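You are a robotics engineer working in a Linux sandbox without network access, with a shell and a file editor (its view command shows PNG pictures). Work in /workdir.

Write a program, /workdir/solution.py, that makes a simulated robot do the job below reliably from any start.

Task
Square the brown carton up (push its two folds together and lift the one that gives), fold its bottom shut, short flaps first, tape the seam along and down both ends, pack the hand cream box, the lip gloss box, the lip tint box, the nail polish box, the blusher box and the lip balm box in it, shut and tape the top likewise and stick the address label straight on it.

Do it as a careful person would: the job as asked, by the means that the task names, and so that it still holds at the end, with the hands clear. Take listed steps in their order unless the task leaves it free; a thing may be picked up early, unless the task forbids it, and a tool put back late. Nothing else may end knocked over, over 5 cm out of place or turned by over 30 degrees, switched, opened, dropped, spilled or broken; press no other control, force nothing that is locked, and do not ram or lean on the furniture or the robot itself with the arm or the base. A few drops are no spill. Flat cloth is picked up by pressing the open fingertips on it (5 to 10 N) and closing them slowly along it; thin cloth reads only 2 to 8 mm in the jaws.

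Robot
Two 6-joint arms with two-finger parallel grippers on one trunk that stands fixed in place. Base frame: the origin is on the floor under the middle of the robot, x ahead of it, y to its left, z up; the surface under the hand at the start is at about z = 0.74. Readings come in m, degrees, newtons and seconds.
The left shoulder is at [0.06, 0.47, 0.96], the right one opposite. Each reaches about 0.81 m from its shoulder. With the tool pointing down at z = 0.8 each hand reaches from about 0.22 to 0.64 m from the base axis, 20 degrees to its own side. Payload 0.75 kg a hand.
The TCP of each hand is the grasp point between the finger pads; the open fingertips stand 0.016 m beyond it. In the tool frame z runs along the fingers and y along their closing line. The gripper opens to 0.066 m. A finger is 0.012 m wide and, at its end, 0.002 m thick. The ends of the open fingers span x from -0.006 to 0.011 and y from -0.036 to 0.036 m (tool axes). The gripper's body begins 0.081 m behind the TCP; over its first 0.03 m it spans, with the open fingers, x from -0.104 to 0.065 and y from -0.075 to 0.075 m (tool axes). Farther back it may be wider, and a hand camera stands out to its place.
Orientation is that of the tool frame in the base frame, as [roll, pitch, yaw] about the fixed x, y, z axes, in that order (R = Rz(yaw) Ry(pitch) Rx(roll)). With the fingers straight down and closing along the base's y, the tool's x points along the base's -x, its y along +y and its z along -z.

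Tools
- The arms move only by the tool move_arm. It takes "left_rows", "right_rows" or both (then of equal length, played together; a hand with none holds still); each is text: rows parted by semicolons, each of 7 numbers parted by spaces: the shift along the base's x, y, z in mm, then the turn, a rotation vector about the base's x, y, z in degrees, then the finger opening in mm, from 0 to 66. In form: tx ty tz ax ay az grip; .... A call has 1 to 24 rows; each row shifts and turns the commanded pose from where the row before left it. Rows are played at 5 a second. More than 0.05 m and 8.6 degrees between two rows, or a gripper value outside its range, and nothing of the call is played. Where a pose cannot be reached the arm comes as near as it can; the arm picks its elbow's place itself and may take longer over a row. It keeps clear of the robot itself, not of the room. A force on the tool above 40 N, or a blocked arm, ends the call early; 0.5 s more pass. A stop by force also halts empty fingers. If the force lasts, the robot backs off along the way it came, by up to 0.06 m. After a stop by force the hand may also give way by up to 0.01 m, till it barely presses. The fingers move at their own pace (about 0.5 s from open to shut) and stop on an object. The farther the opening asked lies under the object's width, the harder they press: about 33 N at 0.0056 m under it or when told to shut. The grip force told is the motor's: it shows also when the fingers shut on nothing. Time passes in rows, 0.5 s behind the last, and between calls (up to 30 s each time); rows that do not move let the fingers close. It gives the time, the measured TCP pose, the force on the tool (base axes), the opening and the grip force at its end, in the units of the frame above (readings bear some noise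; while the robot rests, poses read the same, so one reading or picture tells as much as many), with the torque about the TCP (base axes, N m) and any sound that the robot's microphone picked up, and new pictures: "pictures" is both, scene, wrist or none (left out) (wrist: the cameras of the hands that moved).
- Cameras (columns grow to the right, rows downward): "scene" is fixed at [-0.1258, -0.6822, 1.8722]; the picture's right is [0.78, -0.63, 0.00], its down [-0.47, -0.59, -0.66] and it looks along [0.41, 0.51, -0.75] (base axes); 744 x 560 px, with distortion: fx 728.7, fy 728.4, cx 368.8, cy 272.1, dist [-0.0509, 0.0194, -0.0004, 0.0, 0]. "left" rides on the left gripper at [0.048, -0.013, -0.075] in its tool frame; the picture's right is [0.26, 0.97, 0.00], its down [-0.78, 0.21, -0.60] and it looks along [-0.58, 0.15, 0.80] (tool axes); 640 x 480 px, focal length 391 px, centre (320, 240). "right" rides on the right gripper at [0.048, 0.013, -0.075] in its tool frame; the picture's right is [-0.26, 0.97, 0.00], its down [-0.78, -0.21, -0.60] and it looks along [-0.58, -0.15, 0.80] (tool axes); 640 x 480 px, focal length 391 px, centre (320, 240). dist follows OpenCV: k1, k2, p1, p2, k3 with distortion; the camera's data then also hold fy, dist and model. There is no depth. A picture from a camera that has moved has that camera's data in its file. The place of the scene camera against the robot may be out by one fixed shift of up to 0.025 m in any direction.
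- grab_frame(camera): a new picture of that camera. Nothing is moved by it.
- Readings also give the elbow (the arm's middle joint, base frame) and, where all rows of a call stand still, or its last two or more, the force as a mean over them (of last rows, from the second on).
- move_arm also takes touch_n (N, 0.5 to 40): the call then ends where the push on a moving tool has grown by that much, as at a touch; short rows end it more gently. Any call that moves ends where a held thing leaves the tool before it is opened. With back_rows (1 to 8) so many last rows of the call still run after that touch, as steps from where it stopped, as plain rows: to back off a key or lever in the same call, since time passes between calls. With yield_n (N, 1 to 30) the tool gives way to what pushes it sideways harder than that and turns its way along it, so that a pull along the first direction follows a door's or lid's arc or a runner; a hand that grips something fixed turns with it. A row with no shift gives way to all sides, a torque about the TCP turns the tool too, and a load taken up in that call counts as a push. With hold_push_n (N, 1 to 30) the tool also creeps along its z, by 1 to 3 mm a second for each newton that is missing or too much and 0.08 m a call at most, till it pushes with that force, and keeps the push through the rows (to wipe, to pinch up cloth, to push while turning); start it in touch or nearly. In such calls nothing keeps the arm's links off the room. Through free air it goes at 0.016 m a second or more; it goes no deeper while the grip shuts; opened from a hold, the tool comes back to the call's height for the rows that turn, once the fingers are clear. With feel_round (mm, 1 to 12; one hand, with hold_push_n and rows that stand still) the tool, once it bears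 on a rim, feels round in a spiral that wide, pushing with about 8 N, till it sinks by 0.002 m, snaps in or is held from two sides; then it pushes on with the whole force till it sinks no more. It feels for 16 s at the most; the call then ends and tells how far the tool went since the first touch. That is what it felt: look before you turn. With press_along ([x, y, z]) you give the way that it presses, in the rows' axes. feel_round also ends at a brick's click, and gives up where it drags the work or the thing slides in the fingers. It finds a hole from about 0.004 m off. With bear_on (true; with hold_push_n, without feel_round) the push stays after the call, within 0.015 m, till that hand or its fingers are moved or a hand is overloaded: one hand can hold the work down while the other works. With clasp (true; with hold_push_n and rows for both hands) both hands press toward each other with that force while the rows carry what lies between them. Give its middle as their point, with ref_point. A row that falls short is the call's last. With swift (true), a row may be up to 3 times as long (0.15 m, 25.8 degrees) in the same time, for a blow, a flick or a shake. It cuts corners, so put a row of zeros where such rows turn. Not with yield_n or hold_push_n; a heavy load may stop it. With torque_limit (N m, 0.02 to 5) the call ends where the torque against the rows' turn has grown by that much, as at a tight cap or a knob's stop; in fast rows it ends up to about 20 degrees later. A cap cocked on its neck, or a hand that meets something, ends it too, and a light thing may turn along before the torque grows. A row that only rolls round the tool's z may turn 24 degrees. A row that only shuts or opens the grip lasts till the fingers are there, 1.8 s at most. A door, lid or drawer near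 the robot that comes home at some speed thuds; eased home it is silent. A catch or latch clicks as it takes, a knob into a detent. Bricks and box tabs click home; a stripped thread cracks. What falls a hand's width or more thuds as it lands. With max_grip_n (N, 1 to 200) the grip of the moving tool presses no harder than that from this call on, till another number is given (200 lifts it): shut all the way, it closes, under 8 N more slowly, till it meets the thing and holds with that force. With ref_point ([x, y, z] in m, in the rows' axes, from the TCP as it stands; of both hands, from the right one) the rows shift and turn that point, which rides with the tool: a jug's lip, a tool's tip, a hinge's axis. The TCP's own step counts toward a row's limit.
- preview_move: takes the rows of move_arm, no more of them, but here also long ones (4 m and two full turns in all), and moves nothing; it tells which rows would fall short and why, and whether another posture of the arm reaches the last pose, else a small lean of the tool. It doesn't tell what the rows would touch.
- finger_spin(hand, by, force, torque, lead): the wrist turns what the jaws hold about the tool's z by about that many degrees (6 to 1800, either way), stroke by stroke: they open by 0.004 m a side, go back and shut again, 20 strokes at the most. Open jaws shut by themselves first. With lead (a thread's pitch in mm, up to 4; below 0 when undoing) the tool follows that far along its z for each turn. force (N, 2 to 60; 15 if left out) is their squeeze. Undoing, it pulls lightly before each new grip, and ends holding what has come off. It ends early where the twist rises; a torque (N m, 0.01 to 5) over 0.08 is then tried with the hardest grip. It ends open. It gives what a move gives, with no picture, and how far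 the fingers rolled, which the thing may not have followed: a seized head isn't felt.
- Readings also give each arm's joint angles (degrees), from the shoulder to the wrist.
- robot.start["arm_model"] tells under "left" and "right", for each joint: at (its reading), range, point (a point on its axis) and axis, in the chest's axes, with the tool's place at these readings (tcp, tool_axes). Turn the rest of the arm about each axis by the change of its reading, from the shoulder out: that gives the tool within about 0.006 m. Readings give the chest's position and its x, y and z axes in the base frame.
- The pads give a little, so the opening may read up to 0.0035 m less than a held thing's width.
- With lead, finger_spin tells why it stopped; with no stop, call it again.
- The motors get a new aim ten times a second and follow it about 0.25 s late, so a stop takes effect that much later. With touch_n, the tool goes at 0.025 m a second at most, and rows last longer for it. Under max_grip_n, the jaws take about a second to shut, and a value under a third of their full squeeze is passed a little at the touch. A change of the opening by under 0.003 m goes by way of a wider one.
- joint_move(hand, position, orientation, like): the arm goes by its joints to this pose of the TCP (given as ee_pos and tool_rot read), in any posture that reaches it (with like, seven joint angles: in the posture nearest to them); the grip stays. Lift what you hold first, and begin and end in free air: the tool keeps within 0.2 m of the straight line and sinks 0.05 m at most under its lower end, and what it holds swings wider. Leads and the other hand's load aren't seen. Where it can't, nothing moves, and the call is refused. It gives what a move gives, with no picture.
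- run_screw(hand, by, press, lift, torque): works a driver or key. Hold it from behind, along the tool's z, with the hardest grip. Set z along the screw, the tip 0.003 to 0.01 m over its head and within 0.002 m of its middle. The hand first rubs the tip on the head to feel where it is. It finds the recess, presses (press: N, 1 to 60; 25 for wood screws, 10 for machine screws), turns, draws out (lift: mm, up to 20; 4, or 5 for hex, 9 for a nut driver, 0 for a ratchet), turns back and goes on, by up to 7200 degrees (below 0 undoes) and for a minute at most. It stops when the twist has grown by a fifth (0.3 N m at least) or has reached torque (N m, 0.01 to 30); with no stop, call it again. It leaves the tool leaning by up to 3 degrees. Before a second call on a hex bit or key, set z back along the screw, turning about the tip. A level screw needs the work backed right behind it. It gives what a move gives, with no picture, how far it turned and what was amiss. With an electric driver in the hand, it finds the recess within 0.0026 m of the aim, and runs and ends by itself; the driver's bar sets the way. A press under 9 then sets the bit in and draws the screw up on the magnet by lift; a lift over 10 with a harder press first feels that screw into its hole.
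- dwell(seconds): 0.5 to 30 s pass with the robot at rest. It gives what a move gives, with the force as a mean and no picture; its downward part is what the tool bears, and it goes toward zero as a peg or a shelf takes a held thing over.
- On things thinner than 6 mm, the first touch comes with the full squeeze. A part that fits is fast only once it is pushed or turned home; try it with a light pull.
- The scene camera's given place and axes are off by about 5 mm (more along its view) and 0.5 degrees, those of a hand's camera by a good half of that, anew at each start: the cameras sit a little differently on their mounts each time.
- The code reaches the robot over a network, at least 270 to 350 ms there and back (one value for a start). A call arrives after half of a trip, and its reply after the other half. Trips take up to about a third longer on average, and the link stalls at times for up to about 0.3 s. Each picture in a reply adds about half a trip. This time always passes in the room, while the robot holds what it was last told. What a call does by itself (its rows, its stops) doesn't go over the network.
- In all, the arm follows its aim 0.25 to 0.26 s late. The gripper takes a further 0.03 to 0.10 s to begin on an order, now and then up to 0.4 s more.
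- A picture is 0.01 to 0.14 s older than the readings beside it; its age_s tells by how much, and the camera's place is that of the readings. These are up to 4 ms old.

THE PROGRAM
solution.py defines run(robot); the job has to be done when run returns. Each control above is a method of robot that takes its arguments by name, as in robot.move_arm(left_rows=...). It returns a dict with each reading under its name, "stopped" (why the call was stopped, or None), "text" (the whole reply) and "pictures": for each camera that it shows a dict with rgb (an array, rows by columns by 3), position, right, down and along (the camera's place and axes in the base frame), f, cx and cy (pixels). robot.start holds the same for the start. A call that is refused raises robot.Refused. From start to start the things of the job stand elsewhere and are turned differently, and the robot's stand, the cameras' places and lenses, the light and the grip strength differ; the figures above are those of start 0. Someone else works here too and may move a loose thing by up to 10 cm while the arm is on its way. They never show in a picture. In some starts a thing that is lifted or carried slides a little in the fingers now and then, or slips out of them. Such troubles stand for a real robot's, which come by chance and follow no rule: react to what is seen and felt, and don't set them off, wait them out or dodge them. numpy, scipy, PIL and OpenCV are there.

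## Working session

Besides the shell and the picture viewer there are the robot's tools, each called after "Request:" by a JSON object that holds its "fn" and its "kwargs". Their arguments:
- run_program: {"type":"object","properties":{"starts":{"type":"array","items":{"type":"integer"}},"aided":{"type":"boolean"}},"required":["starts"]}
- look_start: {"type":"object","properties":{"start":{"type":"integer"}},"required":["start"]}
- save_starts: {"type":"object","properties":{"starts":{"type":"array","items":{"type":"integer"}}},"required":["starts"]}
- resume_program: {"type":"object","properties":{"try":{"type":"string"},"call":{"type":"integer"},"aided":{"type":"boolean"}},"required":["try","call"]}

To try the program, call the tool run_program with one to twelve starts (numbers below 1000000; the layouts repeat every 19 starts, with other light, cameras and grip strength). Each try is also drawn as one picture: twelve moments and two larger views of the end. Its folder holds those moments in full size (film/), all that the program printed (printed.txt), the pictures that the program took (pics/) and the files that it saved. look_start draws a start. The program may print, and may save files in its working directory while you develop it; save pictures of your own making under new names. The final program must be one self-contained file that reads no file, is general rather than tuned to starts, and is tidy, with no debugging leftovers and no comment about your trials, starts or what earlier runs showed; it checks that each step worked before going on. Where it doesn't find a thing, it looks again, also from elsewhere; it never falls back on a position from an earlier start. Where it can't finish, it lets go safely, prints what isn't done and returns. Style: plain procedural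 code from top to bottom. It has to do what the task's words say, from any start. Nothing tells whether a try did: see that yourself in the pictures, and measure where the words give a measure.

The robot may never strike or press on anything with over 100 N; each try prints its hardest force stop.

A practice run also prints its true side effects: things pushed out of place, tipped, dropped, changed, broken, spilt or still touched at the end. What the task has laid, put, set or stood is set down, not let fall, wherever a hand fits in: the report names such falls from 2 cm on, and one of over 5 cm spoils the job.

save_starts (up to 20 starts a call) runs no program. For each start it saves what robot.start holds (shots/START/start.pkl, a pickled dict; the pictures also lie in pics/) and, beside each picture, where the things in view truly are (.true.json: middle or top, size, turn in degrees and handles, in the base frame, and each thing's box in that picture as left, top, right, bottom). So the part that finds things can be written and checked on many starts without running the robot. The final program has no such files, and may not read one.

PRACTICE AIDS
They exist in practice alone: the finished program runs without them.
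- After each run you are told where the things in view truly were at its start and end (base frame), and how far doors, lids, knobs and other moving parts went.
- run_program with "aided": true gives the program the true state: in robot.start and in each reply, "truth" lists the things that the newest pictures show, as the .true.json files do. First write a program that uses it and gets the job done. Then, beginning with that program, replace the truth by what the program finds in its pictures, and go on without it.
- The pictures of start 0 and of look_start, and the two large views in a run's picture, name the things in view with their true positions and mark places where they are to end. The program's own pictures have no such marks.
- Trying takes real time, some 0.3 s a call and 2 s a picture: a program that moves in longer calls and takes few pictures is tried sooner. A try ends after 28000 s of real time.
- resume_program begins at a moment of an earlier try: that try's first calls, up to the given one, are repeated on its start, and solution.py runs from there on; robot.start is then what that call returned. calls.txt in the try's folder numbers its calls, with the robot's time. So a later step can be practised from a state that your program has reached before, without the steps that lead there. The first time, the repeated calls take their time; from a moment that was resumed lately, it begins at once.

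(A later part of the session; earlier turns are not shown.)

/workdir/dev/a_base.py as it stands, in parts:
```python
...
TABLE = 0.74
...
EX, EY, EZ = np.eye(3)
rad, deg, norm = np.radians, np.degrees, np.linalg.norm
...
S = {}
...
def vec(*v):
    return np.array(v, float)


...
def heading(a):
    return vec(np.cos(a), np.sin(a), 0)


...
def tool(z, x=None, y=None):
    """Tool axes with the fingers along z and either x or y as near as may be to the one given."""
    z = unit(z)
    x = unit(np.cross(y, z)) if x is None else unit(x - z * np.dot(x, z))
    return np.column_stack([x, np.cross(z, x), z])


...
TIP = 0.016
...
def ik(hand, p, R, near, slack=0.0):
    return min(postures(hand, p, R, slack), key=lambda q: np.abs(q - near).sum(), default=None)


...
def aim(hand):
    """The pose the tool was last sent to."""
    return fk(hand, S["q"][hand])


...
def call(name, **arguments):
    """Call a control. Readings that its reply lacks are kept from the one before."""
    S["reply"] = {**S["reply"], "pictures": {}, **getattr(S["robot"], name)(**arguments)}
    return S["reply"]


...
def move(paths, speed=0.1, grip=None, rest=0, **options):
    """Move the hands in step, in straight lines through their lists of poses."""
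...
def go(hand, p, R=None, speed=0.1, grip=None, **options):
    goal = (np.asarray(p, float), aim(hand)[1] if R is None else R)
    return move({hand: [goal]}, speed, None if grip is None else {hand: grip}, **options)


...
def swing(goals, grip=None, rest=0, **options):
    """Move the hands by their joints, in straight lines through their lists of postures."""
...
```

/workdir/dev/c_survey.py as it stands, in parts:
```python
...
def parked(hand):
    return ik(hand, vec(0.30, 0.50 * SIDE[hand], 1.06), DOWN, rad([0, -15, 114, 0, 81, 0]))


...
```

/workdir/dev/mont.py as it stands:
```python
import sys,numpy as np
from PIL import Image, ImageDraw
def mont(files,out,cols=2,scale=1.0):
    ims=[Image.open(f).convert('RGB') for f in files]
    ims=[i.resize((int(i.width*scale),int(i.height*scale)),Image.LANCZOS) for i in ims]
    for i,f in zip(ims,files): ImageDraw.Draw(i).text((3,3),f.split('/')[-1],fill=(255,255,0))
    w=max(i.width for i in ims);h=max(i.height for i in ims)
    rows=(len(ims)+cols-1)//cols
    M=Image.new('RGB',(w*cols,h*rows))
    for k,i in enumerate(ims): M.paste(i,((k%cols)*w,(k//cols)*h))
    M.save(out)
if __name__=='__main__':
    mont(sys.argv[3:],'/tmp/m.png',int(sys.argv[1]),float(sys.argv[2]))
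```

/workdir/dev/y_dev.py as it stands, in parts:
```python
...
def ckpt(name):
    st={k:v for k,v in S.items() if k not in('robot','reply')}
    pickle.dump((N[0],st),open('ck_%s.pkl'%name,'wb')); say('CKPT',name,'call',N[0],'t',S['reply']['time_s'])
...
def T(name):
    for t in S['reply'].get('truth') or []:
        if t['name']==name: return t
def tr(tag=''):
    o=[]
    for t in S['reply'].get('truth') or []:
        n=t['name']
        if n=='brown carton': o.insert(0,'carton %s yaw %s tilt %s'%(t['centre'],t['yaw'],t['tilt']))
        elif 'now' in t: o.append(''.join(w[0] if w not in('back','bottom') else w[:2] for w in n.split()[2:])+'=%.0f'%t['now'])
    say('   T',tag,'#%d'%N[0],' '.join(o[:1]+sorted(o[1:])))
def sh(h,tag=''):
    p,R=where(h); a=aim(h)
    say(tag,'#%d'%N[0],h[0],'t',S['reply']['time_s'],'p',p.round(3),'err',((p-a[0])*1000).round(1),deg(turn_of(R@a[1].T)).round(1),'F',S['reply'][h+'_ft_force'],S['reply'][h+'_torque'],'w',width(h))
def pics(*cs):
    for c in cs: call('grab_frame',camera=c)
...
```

```bash
cd /workdir; cat dev/c_survey.py dev/y_dev.py dev/x1.py dev/mk.sh
```

```text
# ---------------------------------------------------------------- first look

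DOWN = tool(-EZ, x=-EX)


def hand_points(p, R):
    """A few points on the outside of the gripper and its cameras."""
    local = [(0, 0.036, TIP), (0, -0.036, TIP), (0.065, 0, -0.08), (-0.104, 0, -0.085), (-0.1, 0, -0.125),
             (0.025, 0.075, -0.08), (0.025, -0.075, -0.08), (-0.025, 0.075, -0.08), (-0.025, -0.075, -0.08)]
    return p + np.array(local) @ R.T


def parked(hand):
    return ik(hand, vec(0.30, 0.50 * SIDE[hand], 1.06), DOWN, rad([0, -15, 114, 0, 81, 0]))


def clear_above(hand, q0, q1, floor):
    """Whether the gripper keeps above a height, and off the card, on a way by the joints."""
    points = np.vstack([hand_points(*fk(hand, q0 + (q1 - q0) * t)) for t in np.linspace(0, 1, 12)])
    return points[:, 2].min() > floor and np.all(points[:, 0] < 0.60 + 0.4 * np.minimum(points[:, 2] - TABLE, 0.3))


def view_posture(hand, eye, target, roll, near, floor=0.87):
    """A posture that looks at the target from eye, or from a place nearer to the shoulder."""
    for back in np.arange(0, 0.21, 0.03):
        place = eye - back * heading(bearing(eye - SHOULDER[hand]))
        for share in (1, 0.6, 0.2):
            q = ik(hand, *view_pose(hand, place, target, roll * share), near)
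            if q is not None and q[4] > 0.3 and abs(q[3]) < 1.5 and q[2] > 0.65 and clear_above(hand, q, q, floor):
                return q
    return None


def survey():
    """Find the flat carton and calibrate both arms and all cameras on it."""
    for h in HANDS:
        if not jump(h, parked(h)):
            raise Unfinished("the %s arm does not move" % h)
    scene = snap("scene")
    place, _ = search_flat(scene, camera(scene))
    middle = vec(*place[:2], TABLE) + 0.07 * heading(place[2])
    shots = [scene]
    for h, other in (HANDS, HANDS[::-1]):
        s = SIDE[h]
        views = (((-0.04, 0.22 * s, 0.29), 0), ((0.02, 0.12 * s, 0.28), -70 * s), ((-0.08, 0.10 * s, 0.27), 20 * s),
                 ((-0.16, 0.02 * s, 0.28), 90 * s), ((-0.19, 0.12 * s, 0.25), 0))
        for shift, roll in views:
            q = view_posture(h, middle + shift, middle, rad(roll), S["q"][h])
            if q is not None and clear_above(h, S["q"][h], q, 0.85):
                swing({h: [q]}, rest=2, pictures="wrist")
                shots.append(snap(h))
        swing({h: [parked(h)]})
    parts, place, fits = calibrate(shots, place)
    for name, (offset, mount) in parts.items():
        S["mount"][name] = mount
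        if name in HANDS:
            S["offset"][name] = offset
            S["q"][name] = S["q"][name] + offset
    S["flat"] = place
    print("carton at", place, deg(place[2]), fits)


# ================= dev harness
import pickle, json, os, time, glob, traceback
np.set_printoptions(precision=4, suppress=True, linewidth=220)
LOG=[]; N=[0]
_call=call
def call(name, **a):
    r=_call(name, **a); N[0]+=1
    LOG.append(dict(n=N[0],name=name,args=a,r={k:v for k,v in r.items() if k!='pictures'},pics={c:{k:v for k,v in p.items() if k!='rgb'} for c,p in (r.get('pictures') or {}).items()},
        q=dict(S['q']),command=dict(S['command']),drag=dict(S['drag']),offset=dict(S['offset']),mount=dict(S['mount'])))
    for c,p in (r.get('pictures') or {}).items(): cv2.imwrite('p%03d_%s.png'%(N[0],c),np.ascontiguousarray(p['rgb'][...,::-1]))
    odd=[l for l in r['text'].split('\n') if not l.startswith(('left_','right_','time_s','chest','taken','stops so far','left joints','right joints','pictures')) and l.strip()]
    if odd: say('[%d]'%N[0],' | '.join(odd)[:260])
    return r
OUT=[]
def say(*a):
    with open('out.txt','a') as f: f.write(' '.join(str(v) for v in a)+'\n')
print=say
def ckpt(name):
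    st={k:v for k,v in S.items() if k not in('robot','reply')}
    pickle.dump((N[0],st),open('ck_%s.pkl'%name,'wb')); say('CKPT',name,'call',N[0],'t',S['reply']['time_s'])
def load(robot,path):
    n,st=pickle.load(open(path,'rb')); S.clear(); S.update(st); S['robot']=robot; S['reply']=robot.start; N[0]=n
def T(name):
    for t in S['reply'].get('truth') or []:
        if t['name']==name: return t
def tr(tag=''):
    o=[]
    for t in S['reply'].get('truth') or []:
        n=t['name']
        if n=='brown carton': o.insert(0,'carton %s yaw %s tilt %s'%(t['centre'],t['yaw'],t['tilt']))
        elif 'now' in t: o.append(''.join(w[0] if w not in('back','bottom') else w[:2] for w in n.split()[2:])+'=%.0f'%t['now'])
    say('   T',tag,'#%d'%N[0],' '.join(o[:1]+sorted(o[1:])))
def sh(h,tag=''):
    p,R=where(h); a=aim(h)
    say(tag,'#%d'%N[0],h[0],'t',S['reply']['time_s'],'p',p.round(3),'err',((p-a[0])*1000).round(1),deg(turn_of(R@a[1].T)).round(1),'F',S['reply'][h+'_ft_force'],S['reply'][h+'_torque'],'w',width(h))
def pics(*cs):
    for c in cs: call('grab_frame',camera=c)
def run(robot):
    try:
        if robot.start['time_s']==0: begin(robot)
        else:
            best=None
            for f in sorted(glob.glob('/workdir/runs/%s/ck_%s.pkl'%RESUME)): best=f
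            load(robot,best); say('resumed',best)
        main()
    except Exception: say(traceback.format_exc())
    finally:
        try: ckpt('end')
        finally: pickle.dump(LOG,open('log.pkl','wb'))
def tip_pose(point,R,local=(0.002,0,TIP)):
    return point-R@np.array(local),R
def main():
    survey(); ckpt('cal')
    for h in HANDS: say(h,deg(S['offset'][h]).round(2),S['mount'][h].round(4))
    x,y,yaw=S['flat']; o=vec(x,y,TABLE); X=heading(yaw); Y=heading(yaw+np.pi/2)
    t=rad(25)
    RL=tool(X*np.sin(t)-EZ*np.cos(t),x=-X); RR=tool(-X*np.sin(t)-EZ*np.cos(t),x=X)
    def L(a,z): return tip_pose(o+X*a+EZ*z,RL,(-0.004,0,TIP))
    def Rr(a,z): return tip_pose(o+X*a+EZ*z,RR,(-0.004,0,TIP))
    qs={'left':[ik('left',*L(-0.12,0.12),parked('left'))],'right':[ik('right',*Rr(0.258,0.12),parked('right'))]}
    say({h:deg(q[0]).round() for h,q in qs.items()})
    swing(qs)
    move({'left':[L(-0.12,0.02)],'right':[Rr(0.258,0.02)]},0.1)
    move({'left':[L(-0.115,0.003)],'right':[Rr(0.255,0.003)]},0.03,pictures='both'); sh('left');sh('right');tr()
    ckpt('down')
    move({'left':[L(-0.098,0.003)],'right':[Rr(0.228,0.003)]},0.03); sh('left');sh('right');tr()
    def arc(a): a=rad(a); return Rr(0.1-0.008+0.135*np.cos(a)+0.004*np.sin(a),0.003+0.135*np.sin(a)-0.004*np.cos(a))
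    move({'right':[arc(a) for a in (8,15)]},0.03,pictures='both'); sh('left');sh('right');tr()
    move({'right':[arc(a) for a in (25,35)]},0.04); sh('left');sh('right');tr()
    move({'right':[arc(a) for a in (45,55)]},0.04,pictures='both'); sh('left');sh('right');tr()
    ckpt('half')
    p,R=aim('left'); go('left',p-0.02*X+0.08*EZ,pictures='both'); sh('right'); tr('left off')
    p,R=aim('right'); go('right',p+0.06*X,pictures='both'); tr('right off')
#!/bin/bash
cd /workdir/dev; cat [a-m]_*.py y_dev.py $1 > ../solution.py; python3 -c "import ast;ast.parse(open('/workdir/solution.py').read())"
```

Request:
{"fn": "run_program", "kwargs": {"starts": [11], "aided": true}}

```text
start 11: the program ran to its end; ended at 78 s after 24 calls; force stops 0; side effects: none; picture: runs/007_start11/film.png
truly, at the start (base frame, m): brown carton middle [0.466, 0.104, 0.742], turned -91.0 degrees; hand cream box middle [0.587, 0.385, 0.762], turned -92.0 degrees; brown carton inside top [0.424, 0.105, 0.813], turned -91.0 degrees; lip gloss box middle [0.589, 0.46, 0.758], turned -92.0 degrees; lip tint box middle [0.445, 0.313, 0.759], turned -92.0 degrees; nail polish box middle [0.585, 0.31, 0.762], turned -92.0 degrees; blusher box middle [0.447, 0.388, 0.757], turned -92.0 degrees; lip balm box middle [0.449, 0.463, 0.758], turned -92.0 degrees; address label middle [0.441, -0.398, 0.82], turned -84.0 degrees; brown carton back bottom flap middle [0.379, -0.034, 0.751], turned to 0.0 degrees (shut 90.0, open 0.0); brown carton front bottom flap middle [0.382, 0.106, 0.742], turned to 0.0 degrees (shut 90.0, open 0.0); brown carton right bottom flap middle [0.382, -0.064, 0.744], turned to -0.0 degrees (shut 90.0, open 0.0); brown carton left bottom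 flap middle [0.387, 0.136, 0.748], turned to 0.0 degrees (shut 90.0, open 0.0); brown carton back wall middle [0.463, -0.036, 0.751], turned to 178.0 degrees (shut 90.0, open 0.0); brown carton right wall middle [0.462, -0.067, 0.744], turned to 2.0 degrees (shut 90.0, open 0.0); brown carton left wall middle [0.467, 0.134, 0.748], turned to 2.0 degrees (shut 90.0, open 0.0)
truly, at the end (base frame, m): brown carton middle [0.469, 0.104, 0.742], turned -91.0 degrees; hand cream box middle [0.587, 0.385, 0.762], turned -92.0 degrees; brown carton inside top [0.427, 0.105, 0.813], turned -91.0 degrees; lip gloss box middle [0.589, 0.46, 0.758], turned -92.0 degrees; lip tint box middle [0.445, 0.313, 0.759], turned -92.0 degrees; nail polish box middle [0.585, 0.31, 0.762], turned -92.0 degrees; blusher box middle [0.447, 0.388, 0.757], turned -92.0 degrees; lip balm box middle [0.449, 0.463, 0.758], turned -92.0 degrees; address label middle [0.441, -0.398, 0.82], turned -84.0 degrees; brown carton left wall middle [0.469, 0.134, 0.748], turned to 2.0 degrees (shut 90.0, open 0.0); brown carton right wall middle [0.465, -0.066, 0.744], turned to 2.0 degrees (shut 90.0, open 0.0); red tape gun middle [0.461, -0.255, 0.774], turned 5.0 degrees; brown carton left bottom flap middle [0.389, 0.136, 0.748], turned to 0.0 degrees (shut 90.0, open 0.0); brown carton back wall middle [0.466, -0.036, 0.751], turned to 178.0 degrees (shut 90.0, open 0.0); brown carton left top flap middle [0.549, 0.133, 0.748], turned to 0.0 degrees (shut 90.0, open 0.0); brown carton right top flap middle [0.545, -0.067, 0.744], turned to 0.0 degrees (shut 90.0, open 0.0)
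truly, parts that move: brown carton back bottom flap turns from 90 (shut) to 0 (open) degrees: 0 at the start, 0 to 0 on the way, 0 at the end; brown carton front bottom flap turns from 90 (shut) to 0 (open) degrees: 0 at the start, 0 to 0 on the way, 0 at the end; brown carton right bottom flap turns from 90 (shut) to 0 (open) degrees: -0 at the start, -0 to -0 on the way, 0 at the end; brown carton left bottom flap turns from 90 (shut) to 0 (open) degrees: 0 at the start, 0 to 0 on the way, 0 at the end; brown carton back wall turns from 90 (shut) to 0 (open) degrees: 178 at the start, 178 to 178 on the way, 178 at the end; brown carton right wall turns from 90 (shut) to 0 (open) degrees: 2 at the start, 2 to 2 on the way, 2 at the end; brown carton left wall turns from 90 (shut) to 0 (open) degrees: 2 at the start, 2 to 2 on the way, 2 at the end; brown carton left top flap turns from 90 (shut) to 0 (open) degrees: 0 at the start, 0 to 0 on the way, 0 at the end
```

```bash
cd /workdir/runs/007_start11; cat out.txt; ls; python3 ../../dev/mont.py 3 0.8 p01[6-9]*.png p02*.png
```

```text
carton at [ 0.4732  0.1091 -1.5891] -91.04945774805405 [np.int64(161), np.int64(83), np.int64(82), np.int64(74), np.int64(88), np.int64(98), np.int64(95), np.int64(89), np.int64(97), np.int64(101), np.int64(102)]
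CKPT cal call 15 t 51.1
left [-0.87  0.14 -0.19  4.18 -0.69 -1.73] [-0.0001 -0.0019 -0.0001  0.0003  0.0014 -0.0038]
right [-0.35  0.01 -0.26  1.83 -2.48 -1.01] [ 0.0024 -0.0008 -0.002  -0.0027  0.0031  0.0004]
{'left': array([-19.,  26.,  95., -29.,  55.,  88.]), 'right': array([ 29.,  29.,  88.,  27.,  53., -75.])}
 #18 l t 64.3 p [0.479 0.235 0.759] err [3.2 0.8 3. ] [-0.1 -0.3  0.1] F [-11.6, 5.5, 9.8] [0.11, 0.22, -0.07] w 0.066
 #18 r t 64.3 p [ 0.47  -0.144  0.767] err [ 1.5 11.9 11.5] [ 0.8 -1.9  2.2] F [-10.3, -3.8, 13.7] [-0.41, -0.29, 0.11] w 0.0654
   T  #18 carton [0.466, 0.104, 0.742] yaw -91.0 tilt 0 baw=178 lbof=0 ltf=0 lw=2 rbof=-0 rw=2
CKPT down call 18 t 64.3
 #19 l t 66.8 p [0.483 0.228 0.759] err [ 7.4 10.3  3.2] [ 0.2 -0.8  0.8] F [-8.3, 8.2, 10.1] [0.07, 0.46, -0.31] w 0.066
 #19 r t 66.8 p [ 0.475 -0.132  0.763] err [ 6.4 -3.   7.1] [ 0.3 -0.7 -0.4] F [-10.2, -9.6, 8.8] [0.13, 0.0, -0.07] w 0.066
   T  #19 carton [0.47, 0.111, 0.745] yaw -92.0 tilt 2 baw=178 lbof=0 ltf=0 lw=2 rbof=0 rw=2
 #20 l t 68.8 p [0.48  0.22  0.759] err [5.2 2.7 3.3] [ 0.  -0.7  0.4] F [-8.2, 4.0, 6.8] [0.04, 0.27, -0.18] w 0.066
 #20 r t 68.8 p [ 0.47  -0.124  0.787] err [ 0.6  0.6 -0.2] [ 0.  -0.2  0.1] F [1.7, 0.7, -7.7] [0.15, -0.22, -0.2] w 0.066
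   T  #20 carton [0.469, 0.105, 0.745] yaw -91.0 tilt 2 baw=178 lbof=0 ltf=0 lw=2 rbof=0 rtf=0 rw=2
 #21 l t 71.3 p [0.48  0.22  0.759] err [5.2 2.2 3.5] [ 0.  -0.7  0.4] F [-6.3, 3.8, 6.7] [0.08, 0.22, -0.2] w 0.066
 #21 r t 71.3 p [ 0.469 -0.106  0.828] err [-0.4  0.3 -1.8] [-0.  -0.1  0. ] F [0.0, 0.2, -7.7] [0.15, -0.27, -0.19] w 0.066
   T  #21 carton [0.469, 0.105, 0.745] yaw -91.0 tilt 2 baw=178 lbof=0 ltf=0 lw=2 rbof=0 rtf=0 rw=2
 #22 l t 73.4 p [0.481 0.219 0.759] err [5.4 1.8 3.5] [-0.  -0.8  0.5] F [-5.7, 2.6, 6.5] [0.1, 0.16, -0.16] w 0.066
 #22 r t 73.4 p [ 0.471 -0.073  0.866] err [0.9 0.9 2.4] [ 0.3 -0.4 -0.1] F [-11.0, -9.1, 0.9] [0.19, -0.19, -0.14] w 0.066
   T  #22 carton [0.469, 0.104, 0.745] yaw -91.0 tilt 2 baw=178 fbof=0 ftf=0 lbof=0 ltf=0 lw=2 rw=2
CKPT half call 22 t 73.4
 #23 r t 75.7 p [ 0.471 -0.073  0.867] err [1.2 1.2 2.5] [ 0.3 -0.5 -0.1] F [-10.7, -7.8, 0.5] [0.2, -0.2, -0.13] w 0.066
   T left off #23 carton [0.469, 0.104, 0.742] yaw -91.0 tilt 0 babof=0 batf=0 baw=178 lw=2 rbof=0 rtf=0 rw=2
   T right off #24 carton [0.469, 0.104, 0.742] yaw -91.0 tilt 0 baw=178 lbof=0 ltf=0 lw=2 rtf=0 rw=2
CKPT end call 24 t 77.6
calls.txt
ck_cal.pkl
ck_down.pkl
ck_end.pkl
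ck_half.pkl
film
film.png
log.pkl
out.txt
p003_scene.png
p004_left.png
p005_left.png
p006_left.png
p007_left.png
p008_left.png
p010_right.png
p011_right.png
p012_right.png
p013_right.png
p014_right.png
p018_left.png
p018_right.png
p018_scene.png
p020_right.png
p020_scene.png
p022_right.png
p022_scene.png
p023_left.png
p023_scene.png
p024_right.png
p024_scene.png
pics
printed.txt
solution.py
```

View /tmp/m.png

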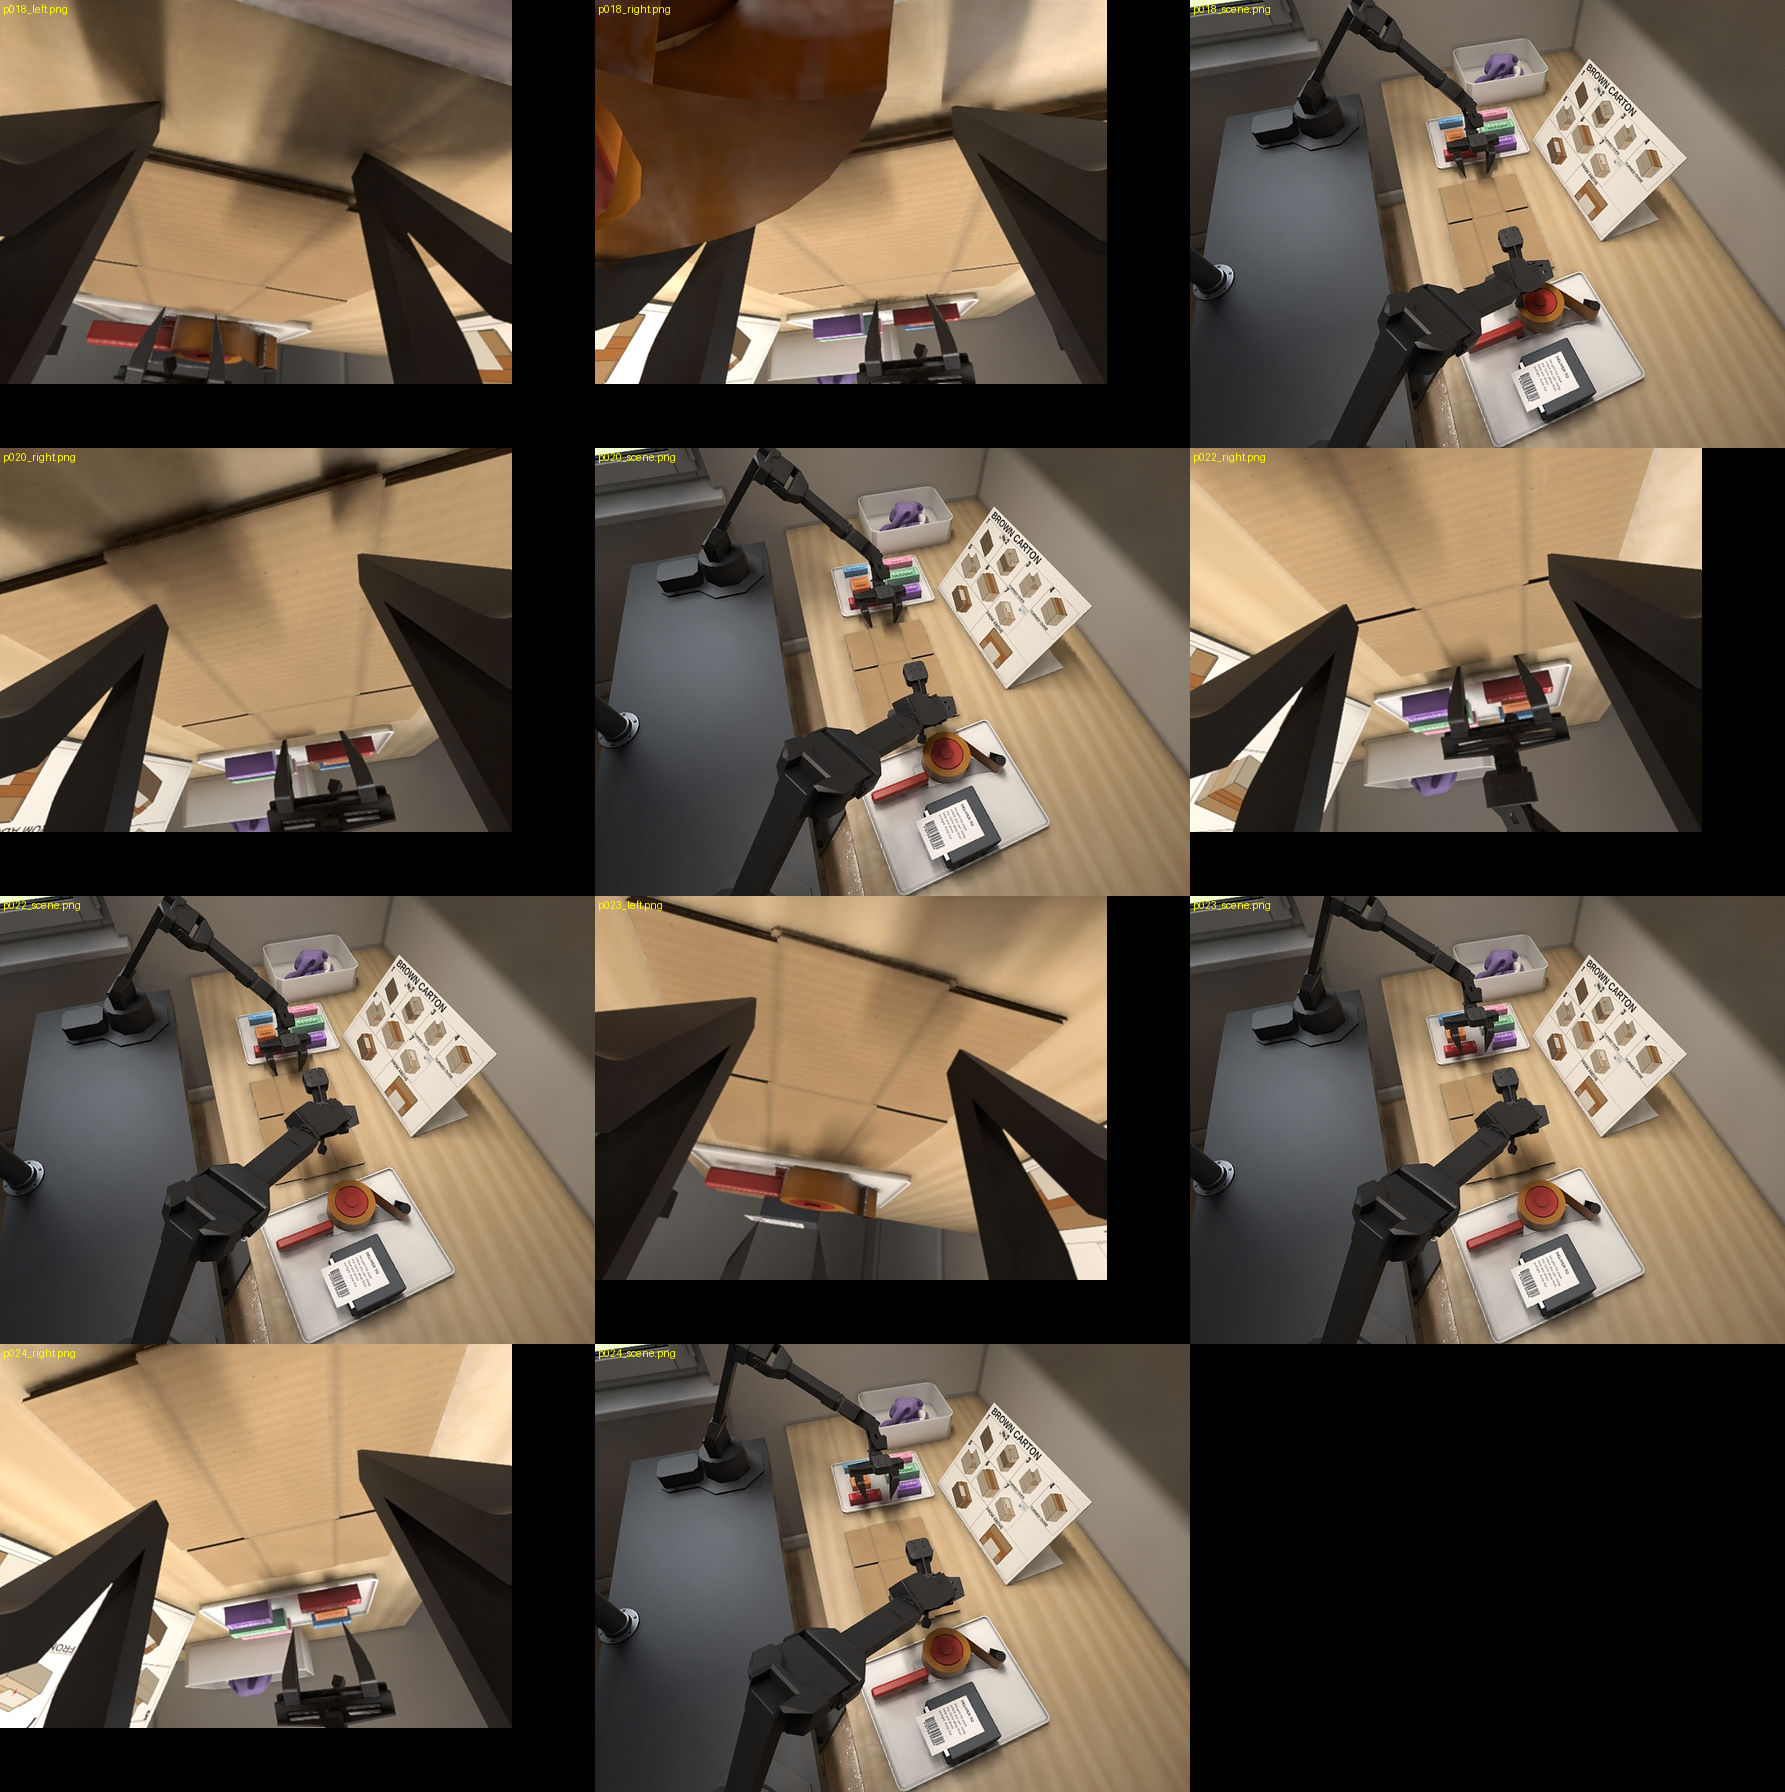

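```bash
cd /workdir/dev; cat > x2.py <<'E'
RESUME=('007_start11','cal')
def tip_pose(point,R,local=(0.002,0,TIP)):
    return point-R@np.array(local),R
def main():
    x,y,yaw=S['flat']; o=vec(x,y,TABLE); X=heading(yaw); Y=heading(yaw+np.pi/2)
    def L(a,z,t=10):
        t=rad(t); return tip_pose(o+X*a+EZ*z,tool(X*np.sin(t)-EZ*np.cos(t),x=X),(0.008,0,TIP))
    def Rr(a,z,t=8):
        t=rad(t); return tip_pose(o+X*a+EZ*z,tool(-X*np.sin(t)-EZ*np.cos(t),x=X),(-0.004,0,TIP))
    qs={'left':[ik('left',*L(-0.115,0.12),parked('left'))],'right':[ik('right',*Rr(0.255,0.12),parked('right'))]}
    swing(qs)
    move({'left':[L(-0.115,0.02)],'right':[Rr(0.255,0.02)]},0.1)
    move({'left':[L(-0.115,0.0)],'right':[Rr(0.255,0.0)]},0.03,pictures='wrist'); sh('left');sh('right');tr()
    move({'left':[L(-0.095,0.0)],'right':[Rr(0.228,0.0)]},0.03); sh('left');sh('right');tr()
    def arc(a,t):
        a=rad(a); return Rr(0.1-0.012+0.14*np.cos(a)+0.006*np.sin(a),0.003+0.14*np.sin(a)-0.008*np.cos(a),t)
    move({'right':[arc(a,8) for a in (8,15)]},0.03,pictures='both'); sh('left');sh('right');tr()
    move({'right':[arc(a,t) for a,t in ((25,12),(35,20))]},0.04); sh('left');sh('right');tr()
    move({'right':[arc(a,t) for a,t in ((45,30),(55,40))],'left':[L(-0.095,0.003,15),L(-0.095,0.006,22)]},0.04,pictures='both'); sh('left');sh('right');tr()
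    move({'right':[arc(a,t) for a,t in ((65,45),(75,50))],'left':[L(-0.095,0.01,25),L(-0.093,0.015,30)]},0.04,pictures='scene'); sh('left');sh('right');tr()
    ckpt('half')
    p,R=aim('right'); go('right',p+0.10*X-0.02*EZ,pictures='both'); tr('right off')
    call('dwell',seconds=3); pics('scene'); tr('later')
E
./mk.sh x2.py; head -30 ../runs/007_start11/calls.txt | cut -c1-150
```

```text
1 1.4 s joint_move
2 3.8 s joint_move
3 4.2 s grab_frame
4 9.8 s move_arm
5 13.3 s move_arm
6 17.2 s move_arm
7 20.3 s move_arm
8 24.2 s move_arm
9 28.1 s move_arm
10 32.1 s move_arm
11 35.6 s move_arm
12 39.5 s move_arm
13 42.6 s move_arm
14 46.5 s move_arm
15 51.1 s move_arm
16 61.0 s move_arm
17 62.8 s move_arm
18 64.3 s move_arm
19 66.8 s move_arm
20 68.8 s move_arm
21 71.3 s move_arm
22 73.4 s move_arm
23 75.7 s move_arm
24 77.6 s move_arm
```

Request:
{"fn": "resume_program", "kwargs": {"try": "007_start11", "call": 15, "aided": true}}

```text
start 11: the program ran to its end; ended at 78 s after 11 calls; force stops 0; side effects: none; picture: runs/008_start11/film.png
truly, at the start (base frame, m): brown carton middle [0.466, 0.104, 0.742], turned -91.0 degrees; hand cream box middle [0.587, 0.385, 0.762], turned -92.0 degrees; brown carton inside top [0.424, 0.105, 0.813], turned -91.0 degrees; lip gloss box middle [0.589, 0.46, 0.758], turned -92.0 degrees; lip tint box middle [0.445, 0.313, 0.759], turned -92.0 degrees; nail polish box middle [0.585, 0.31, 0.762], turned -92.0 degrees; blusher box middle [0.447, 0.388, 0.757], turned -92.0 degrees; lip balm box middle [0.449, 0.463, 0.758], turned -92.0 degrees; address label middle [0.441, -0.398, 0.82], turned -84.0 degrees; brown carton back bottom flap middle [0.379, -0.034, 0.751], turned to 0.0 degrees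 (shut 90.0, open 0.0); brown carton front bottom flap middle [0.382, 0.106, 0.742], turned to 0.0 degrees (shut 90.0, open 0.0); brown carton right bottom flap middle [0.382, -0.064, 0.744], turned to -0.0 degrees (shut 90.0, open 0.0); brown carton left bottom flap middle [0.387, 0.136, 0.748], turned to 0.0 degrees (shut 90.0, open 0.0); brown carton back wall middle [0.463, -0.036, 0.751], turned to 178.0 degrees (shut 90.0, open 0.0); brown carton right wall middle [0.462, -0.067, 0.744], turned to 2.0 degrees (shut 90.0, open 0.0); brown carton left wall middle [0.467, 0.134, 0.748], turned to 2.0 degrees (shut 90.0, open 0.0)
truly, at the end (base frame, m): brown carton middle [0.457, 0.102, 0.742], turned -92.0 degrees; hand cream box middle [0.587, 0.385, 0.762], turned -92.0 degrees; brown carton inside top [0.415, 0.104, 0.814], turned -92.0 degrees; lip gloss box middle [0.589, 0.46, 0.758], turned -92.0 degrees; lip tint box middle [0.445, 0.313, 0.759], turned -92.0 degrees; nail polish box middle [0.585, 0.31, 0.762], turned -92.0 degrees; blusher box middle [0.447, 0.388, 0.757], turned -92.0 degrees; lip balm box middle [0.449, 0.463, 0.758], turned -92.0 degrees; address label middle [0.441, -0.398, 0.82], turned -84.0 degrees; brown carton left wall middle [0.458, 0.132, 0.748], turned to 2.0 degrees (shut 90.0, open 0.0); brown carton left top flap middle [0.538, 0.128, 0.748], turned to 0.1 degrees (shut 90.0, open 0.0); brown carton left bottom flap middle [0.379, 0.135, 0.748], turned to 0.1 degrees (shut 90.0, open 0.0); brown carton front top flap middle [0.541, 0.098, 0.742], turned to 0.3 degrees (shut 90.0, open 0.0); red tape gun middle [0.462, -0.255, 0.774], turned 6.0 degrees; brown carton front bottom flap middle [0.373, 0.105, 0.742],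 turned to -0.0 degrees (shut 90.0, open 0.0); brown carton back wall middle [0.451, -0.038, 0.751], turned to 178.0 degrees (shut 90.0, open 0.0)
truly, parts that move: brown carton back bottom flap turns from 90 (shut) to 0 (open) degrees: 0 at the start, 0 to 0.1 on the way, 0.1 at the end; brown carton front bottom flap turns from 90 (shut) to 0 (open) degrees: 0 at the start, 0 to 0 on the way, -0 at the end; brown carton right bottom flap turns from 90 (shut) to 0 (open) degrees: -0 at the start, -0.1 to -0 on the way, -0.1 at the end; brown carton left bottom flap turns from 90 (shut) to 0 (open) degrees: 0 at the start, 0 to 0.1 on the way, 0.1 at the end; brown carton back wall turns from 90 (shut) to 0 (open) degrees: 178 at the start, 178 to 178 on the way, 178 at the end; brown carton right wall turns from 90 (shut) to 0 (open) degrees: 2 at the start, 2 to 2 on the way, 2 at the end; brown carton left wall turns from 90 (shut) to 0 (open) degrees: 2 at the start, 2 to 2 on the way, 2 at the end; brown carton left top flap turns from 90 (shut) to 0 (open) degrees: 0 at the start, 0 to 0.1 on the way, 0.1 at the end
```

```bash
cd /workdir/runs/008_start11; cat out.txt; python3 ../../dev/mont.py 3 0.7 p018*.png p020*.png p022_[lr]*
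```

```text
resumed /workdir/runs/007_start11/ck_cal.pkl
 #18 l t 58.5 p [0.476 0.234 0.757] err [ 0.6 -0.3  2.5] [-0.2 -0.  -0.3] F [-3.2, 2.1, 8.2] [0.06, 0.11, -0.06] w 0.0657
 #18 r t 58.5 p [ 0.468 -0.151  0.758] err [-0.1  0.7  2.4] [ 0.1 -0.2  0.1] F [-2.9, -1.3, 7.3] [-0.29, 0.17, 0.02] w 0.0661
   T  #18 carton [0.466, 0.104, 0.742] yaw -91.0 tilt 0 baw=178 ltf=0 lw=2 rbof=-0 rtf=-0 rw=2
 #19 l t 60.8 p [0.483 0.227 0.757] err [ 7.8 11.8  2.3] [ 0.2 -0.4  0.5] F [-9.2, 9.6, 6.2] [-0.04, -0.07, -0.03] w 0.0662
 #19 r t 60.8 p [ 0.474 -0.134  0.757] err [ 4.7 -9.2  2. ] [-0.5 -0.1  0.3] F [-13.7, -15.0, 7.3] [0.23, -0.34, 0.09] w 0.0657
   T  #19 carton [0.467, 0.109, 0.742] yaw -91.0 tilt 0 baw=178 ltf=0 lw=2 rbof=-0 rtf=-0 rw=2
 #20 l t 62.9 p [0.482 0.225 0.757] err [ 7.4 10.6  2.3] [ 0.2 -0.3  0.6] F [-8.9, 8.7, 5.5] [0.04, -0.06, -0.1] w 0.0662
 #20 r t 62.9 p [ 0.475 -0.133  0.782] err [  6.2 -11.6  -4.4] [-0.9  0.2  0.1] F [-0.6, -4.3, -7.9] [0.23, -0.23, 0.12] w 0.0661
   T  #20 carton [0.468, 0.108, 0.749] yaw -91.0 tilt 4 baw=178 ltf=0 lw=2 rbof=-0 rtf=-0 rw=2
 #21 l t 65.5 p [0.484 0.227 0.757] err [ 8.4 11.9  2.1] [ 0.3 -0.3  1.3] F [-6.1, 8.3, 6.3] [0.12, -0.12, 0.08] w 0.0662
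 #21 r t 65.5 p [ 0.481 -0.129  0.824] err [ 12.1 -22.3  -6. ] [-1.6 -0.4 -0.1] F [12.7, -0.5, -2.7] [-0.35, 0.19, 0.48] w 0.0661
   T  #21 carton [0.47, 0.11, 0.762] yaw -90.0 tilt 11 baw=178 lbof=0 ltf=0 lw=2 rbof=-0 rtf=-0 rw=2
 #22 l t 68.4 p [0.489 0.244 0.756] err [13.6 26.7 -1.7] [ 1.  -0.3  2.8] F [9.4, 6.0, -1.3] [0.23, 0.31, -0.25] w 0.0662
 #22 r t 68.4 p [ 0.494 -0.109  0.862] err [ 24.3 -31.5  -0.8] [-1.  -1.6 -1.4] F [10.7, -7.1, 1.6] [-0.2, 0.27, 0.71] w 0.0661
   T  #22 carton [0.478, 0.128, 0.775] yaw -89.0 tilt 18 baw=178 lbof=0 ltf=0 lw=2 rbof=-0 rtf=-0 rw=2
 #23 l t 71.1 p [0.475 0.225 0.76 ] err [-0.3  8.3 -5.1] [0.5 0.5 0.6] F [4.6, -3.3, -8.1] [0.28, -0.29, 0.12] w 0.0662
 #23 r t 71.1 p [ 0.475 -0.041  0.885] err [ 5.  -5.2  1.7] [-0.1 -0.8 -0.2] F [-10.3, -6.1, 1.4] [-0.14, 0.01, 0.2] w 0.0661
   T  #23 carton [0.465, 0.119, 0.801] yaw -89.0 tilt 36 babof=0 batf=0 baw=178 lw=2 rbof=-0 rtf=-0 rw=2
CKPT half call 23 t 71.1
   T right off #24 carton [0.457, 0.102, 0.742] yaw -92.0 tilt 0 baw=178 fbof=-0 ftf=0 lbof=0 ltf=0 lw=2
   T later #26 carton [0.457, 0.102, 0.742] yaw -92.0 tilt 0 baw=178 fbof=-0 ftf=0 lbof=0 ltf=0 lw=2
CKPT end call 26 t 77.6
```

View /tmp/m.png

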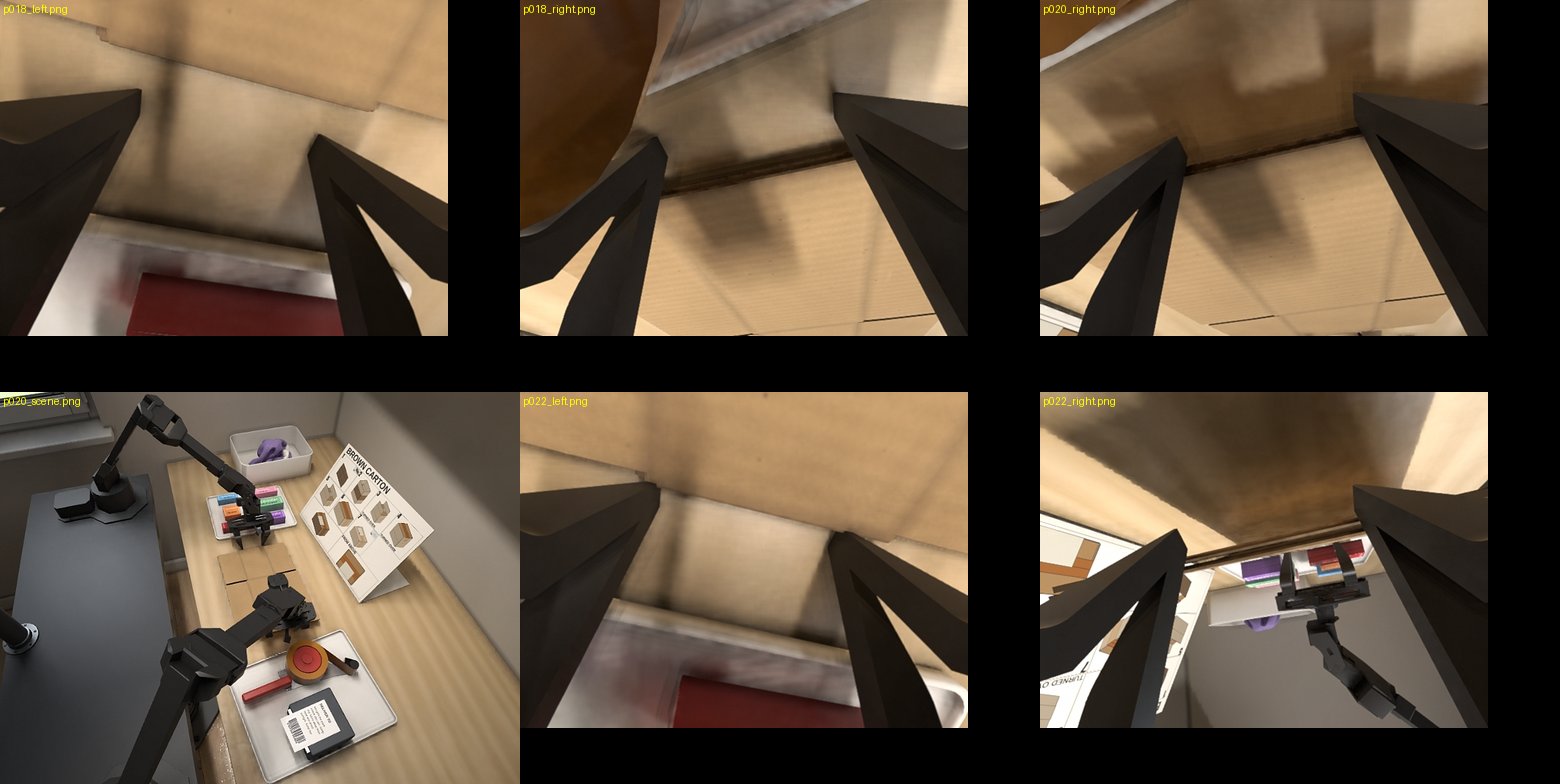

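```bash
cd /workdir/dev; cat > x3.py <<'E'
RESUME=('007_start11','cal')
def tip_pose(point,R,local=(0.002,0,TIP)):
    return point-R@np.array(local),R
def main():
    x,y,yaw=S['flat']; o=vec(x,y,TABLE); X=heading(yaw); Y=heading(yaw+np.pi/2)
    def L(a,z,t=10,b=0):
        t=rad(t); return tip_pose(o+X*a+EZ*z+Y*b,tool(X*np.sin(t)-EZ*np.cos(t),x=X),(0.008,0,TIP))
    def Rr(a,z,t=8,b=0):
        t=rad(t); return tip_pose(o+X*a+EZ*z+Y*b,tool(-X*np.sin(t)-EZ*np.cos(t),x=X),(-0.004,0,TIP))
    qs={'left':[ik('left',*L(-0.115,0.12),parked('left'))],'right':[ik('right',*Rr(0.255,0.12),parked('right'))]}
    swing(qs)
    move({'left':[L(-0.115,0.02)],'right':[Rr(0.255,0.02)]},0.1)
    move({'left':[L(-0.115,0.0)],'right':[Rr(0.255,0.0)]},0.03,pictures='scene'); sh('left');sh('right');tr()
    move({'left':[L(-0.095,0.0)],'right':[Rr(0.228,0.0)]},0.03); sh('left');sh('right');tr()
    move({'right':[Rr(0.228,0.025)]},0.03); tr()
    for d in (0.01,0.02,0.03,0.04,0.05):
        move({'left':[L(-0.095+d,0.0,10,-0.7*d)],'right':[Rr(0.228-d,0.025+d*0.5,8,-0.7*d)]},0.03,pictures='scene'); sh('left');sh('right');tr()
        w=T('brown carton right wall') or T('brown carton left wall')
        if w and w['now']>15: break
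    ckpt('half')
    p,R=aim('right'); go('right',p+0.06*EZ,pictures='both'); sh('left');sh('right');tr()
    p,R=aim('right'); go('right',p+0.10*X+0.05*EZ,pictures='both'); tr('right off')
    call('dwell',seconds=3); tr('later')
E
./mk.sh x3.py
```

```text
(no output)
```

Request:
{"fn": "resume_program", "kwargs": {"try": "007_start11", "call": 15, "aided": true}}

```text
start 11: the program ran to its end; ended at 80 s after 13 calls; force stops 0; side effects: none; picture: runs/009_start11/film.png
truly, at the start (base frame, m): brown carton middle [0.466, 0.104, 0.742], turned -91.0 degrees; hand cream box middle [0.587, 0.385, 0.762], turned -92.0 degrees; brown carton inside top [0.424, 0.105, 0.813], turned -91.0 degrees; lip gloss box middle [0.589, 0.46, 0.758], turned -92.0 degrees; lip tint box middle [0.445, 0.313, 0.759], turned -92.0 degrees; nail polish box middle [0.585, 0.31, 0.762], turned -92.0 degrees; blusher box middle [0.447, 0.388, 0.757], turned -92.0 degrees; lip balm box middle [0.449, 0.463, 0.758], turned -92.0 degrees; address label middle [0.441, -0.398, 0.82], turned -84.0 degrees; brown carton back bottom flap middle [0.379, -0.034, 0.751], turned to 0.0 degrees (shut 90.0, open 0.0); brown carton front bottom flap middle [0.382, 0.106, 0.742], turned to 0.0 degrees (shut 90.0, open 0.0); brown carton right bottom flap middle [0.382, -0.064, 0.744], turned to -0.0 degrees (shut 90.0, open 0.0); brown carton left bottom flap middle [0.387, 0.136, 0.748], turned to 0.0 degrees (shut 90.0, open 0.0); brown carton back wall middle [0.463, -0.036, 0.751], turned to 178.0 degrees (shut 90.0, open 0.0); brown carton right wall middle [0.462, -0.067, 0.744], turned to 2.0 degrees (shut 90.0, open 0.0); brown carton left wall middle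 [0.467, 0.134, 0.748], turned to 2.0 degrees (shut 90.0, open 0.0)
truly, at the end (base frame, m): hand cream box middle [0.587, 0.385, 0.762], turned -92.0 degrees; brown carton inside top [0.424, 0.109, 0.813], turned -91.0 degrees; lip gloss box middle [0.589, 0.46, 0.758], turned -92.0 degrees; lip tint box middle [0.445, 0.313, 0.759], turned -92.0 degrees; nail polish box middle [0.585, 0.31, 0.762], turned -92.0 degrees; blusher box middle [0.447, 0.388, 0.757], turned -92.0 degrees; lip balm box middle [0.449, 0.463, 0.758], turned -92.0 degrees; address label middle [0.441, -0.398, 0.82], turned -84.0 degrees; brown carton left wall middle [0.466, 0.138, 0.748], turned to 2.0 degrees (shut 90.0, open 0.0); brown carton left top flap middle [0.546, 0.137, 0.748], turned to 0.0 degrees (shut 90.0, open 0.0); brown carton left bottom flap middle [0.386, 0.139, 0.748], turned to 0.0 degrees (shut 90.0, open 0.0); brown carton front top flap middle [0.549, 0.107, 0.742], turned to 0.3 degrees (shut 90.0, open 0.0); red tape gun middle [0.462, -0.255, 0.774], turned 6.0 degrees; brown carton front bottom flap middle [0.382, 0.109, 0.742], turned to 0.0 degrees (shut 90.0, open 0.0); white goods tray middle [0.517, 0.386, 0.746], turned -92.0 degrees; white tool tray middle [0.478, -0.324, 0.746], turned -84.0 degrees
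truly, parts that move: brown carton back bottom flap turns from 90 (shut) to 0 (open) degrees: 0 at the start, 0 to 0 on the way, 0 at the end; brown carton front bottom flap turns from 90 (shut) to 0 (open) degrees: 0 at the start, 0 to 0 on the way, 0 at the end; brown carton right bottom flap turns from 90 (shut) to 0 (open) degrees: -0 at the start, -0 to -0 on the way, -0 at the end; brown carton left bottom flap turns from 90 (shut) to 0 (open) degrees: 0 at the start, 0 to 0 on the way, 0 at the end; brown carton back wall turns from 90 (shut) to 0 (open) degrees: 178 at the start, 178 to 178 on the way, 178 at the end; brown carton right wall turns from 90 (shut) to 0 (open) degrees: 2 at the start, 2 to 2 on the way, 2 at the end; brown carton left wall turns from 90 (shut) to 0 (open) degrees: 2 at the start, 2 to 2 on the way, 2 at the end; brown carton left top flap turns from 90 (shut) to 0 (open) degrees: 0 at the start, 0 to 0 on the way, 0 at the end
```

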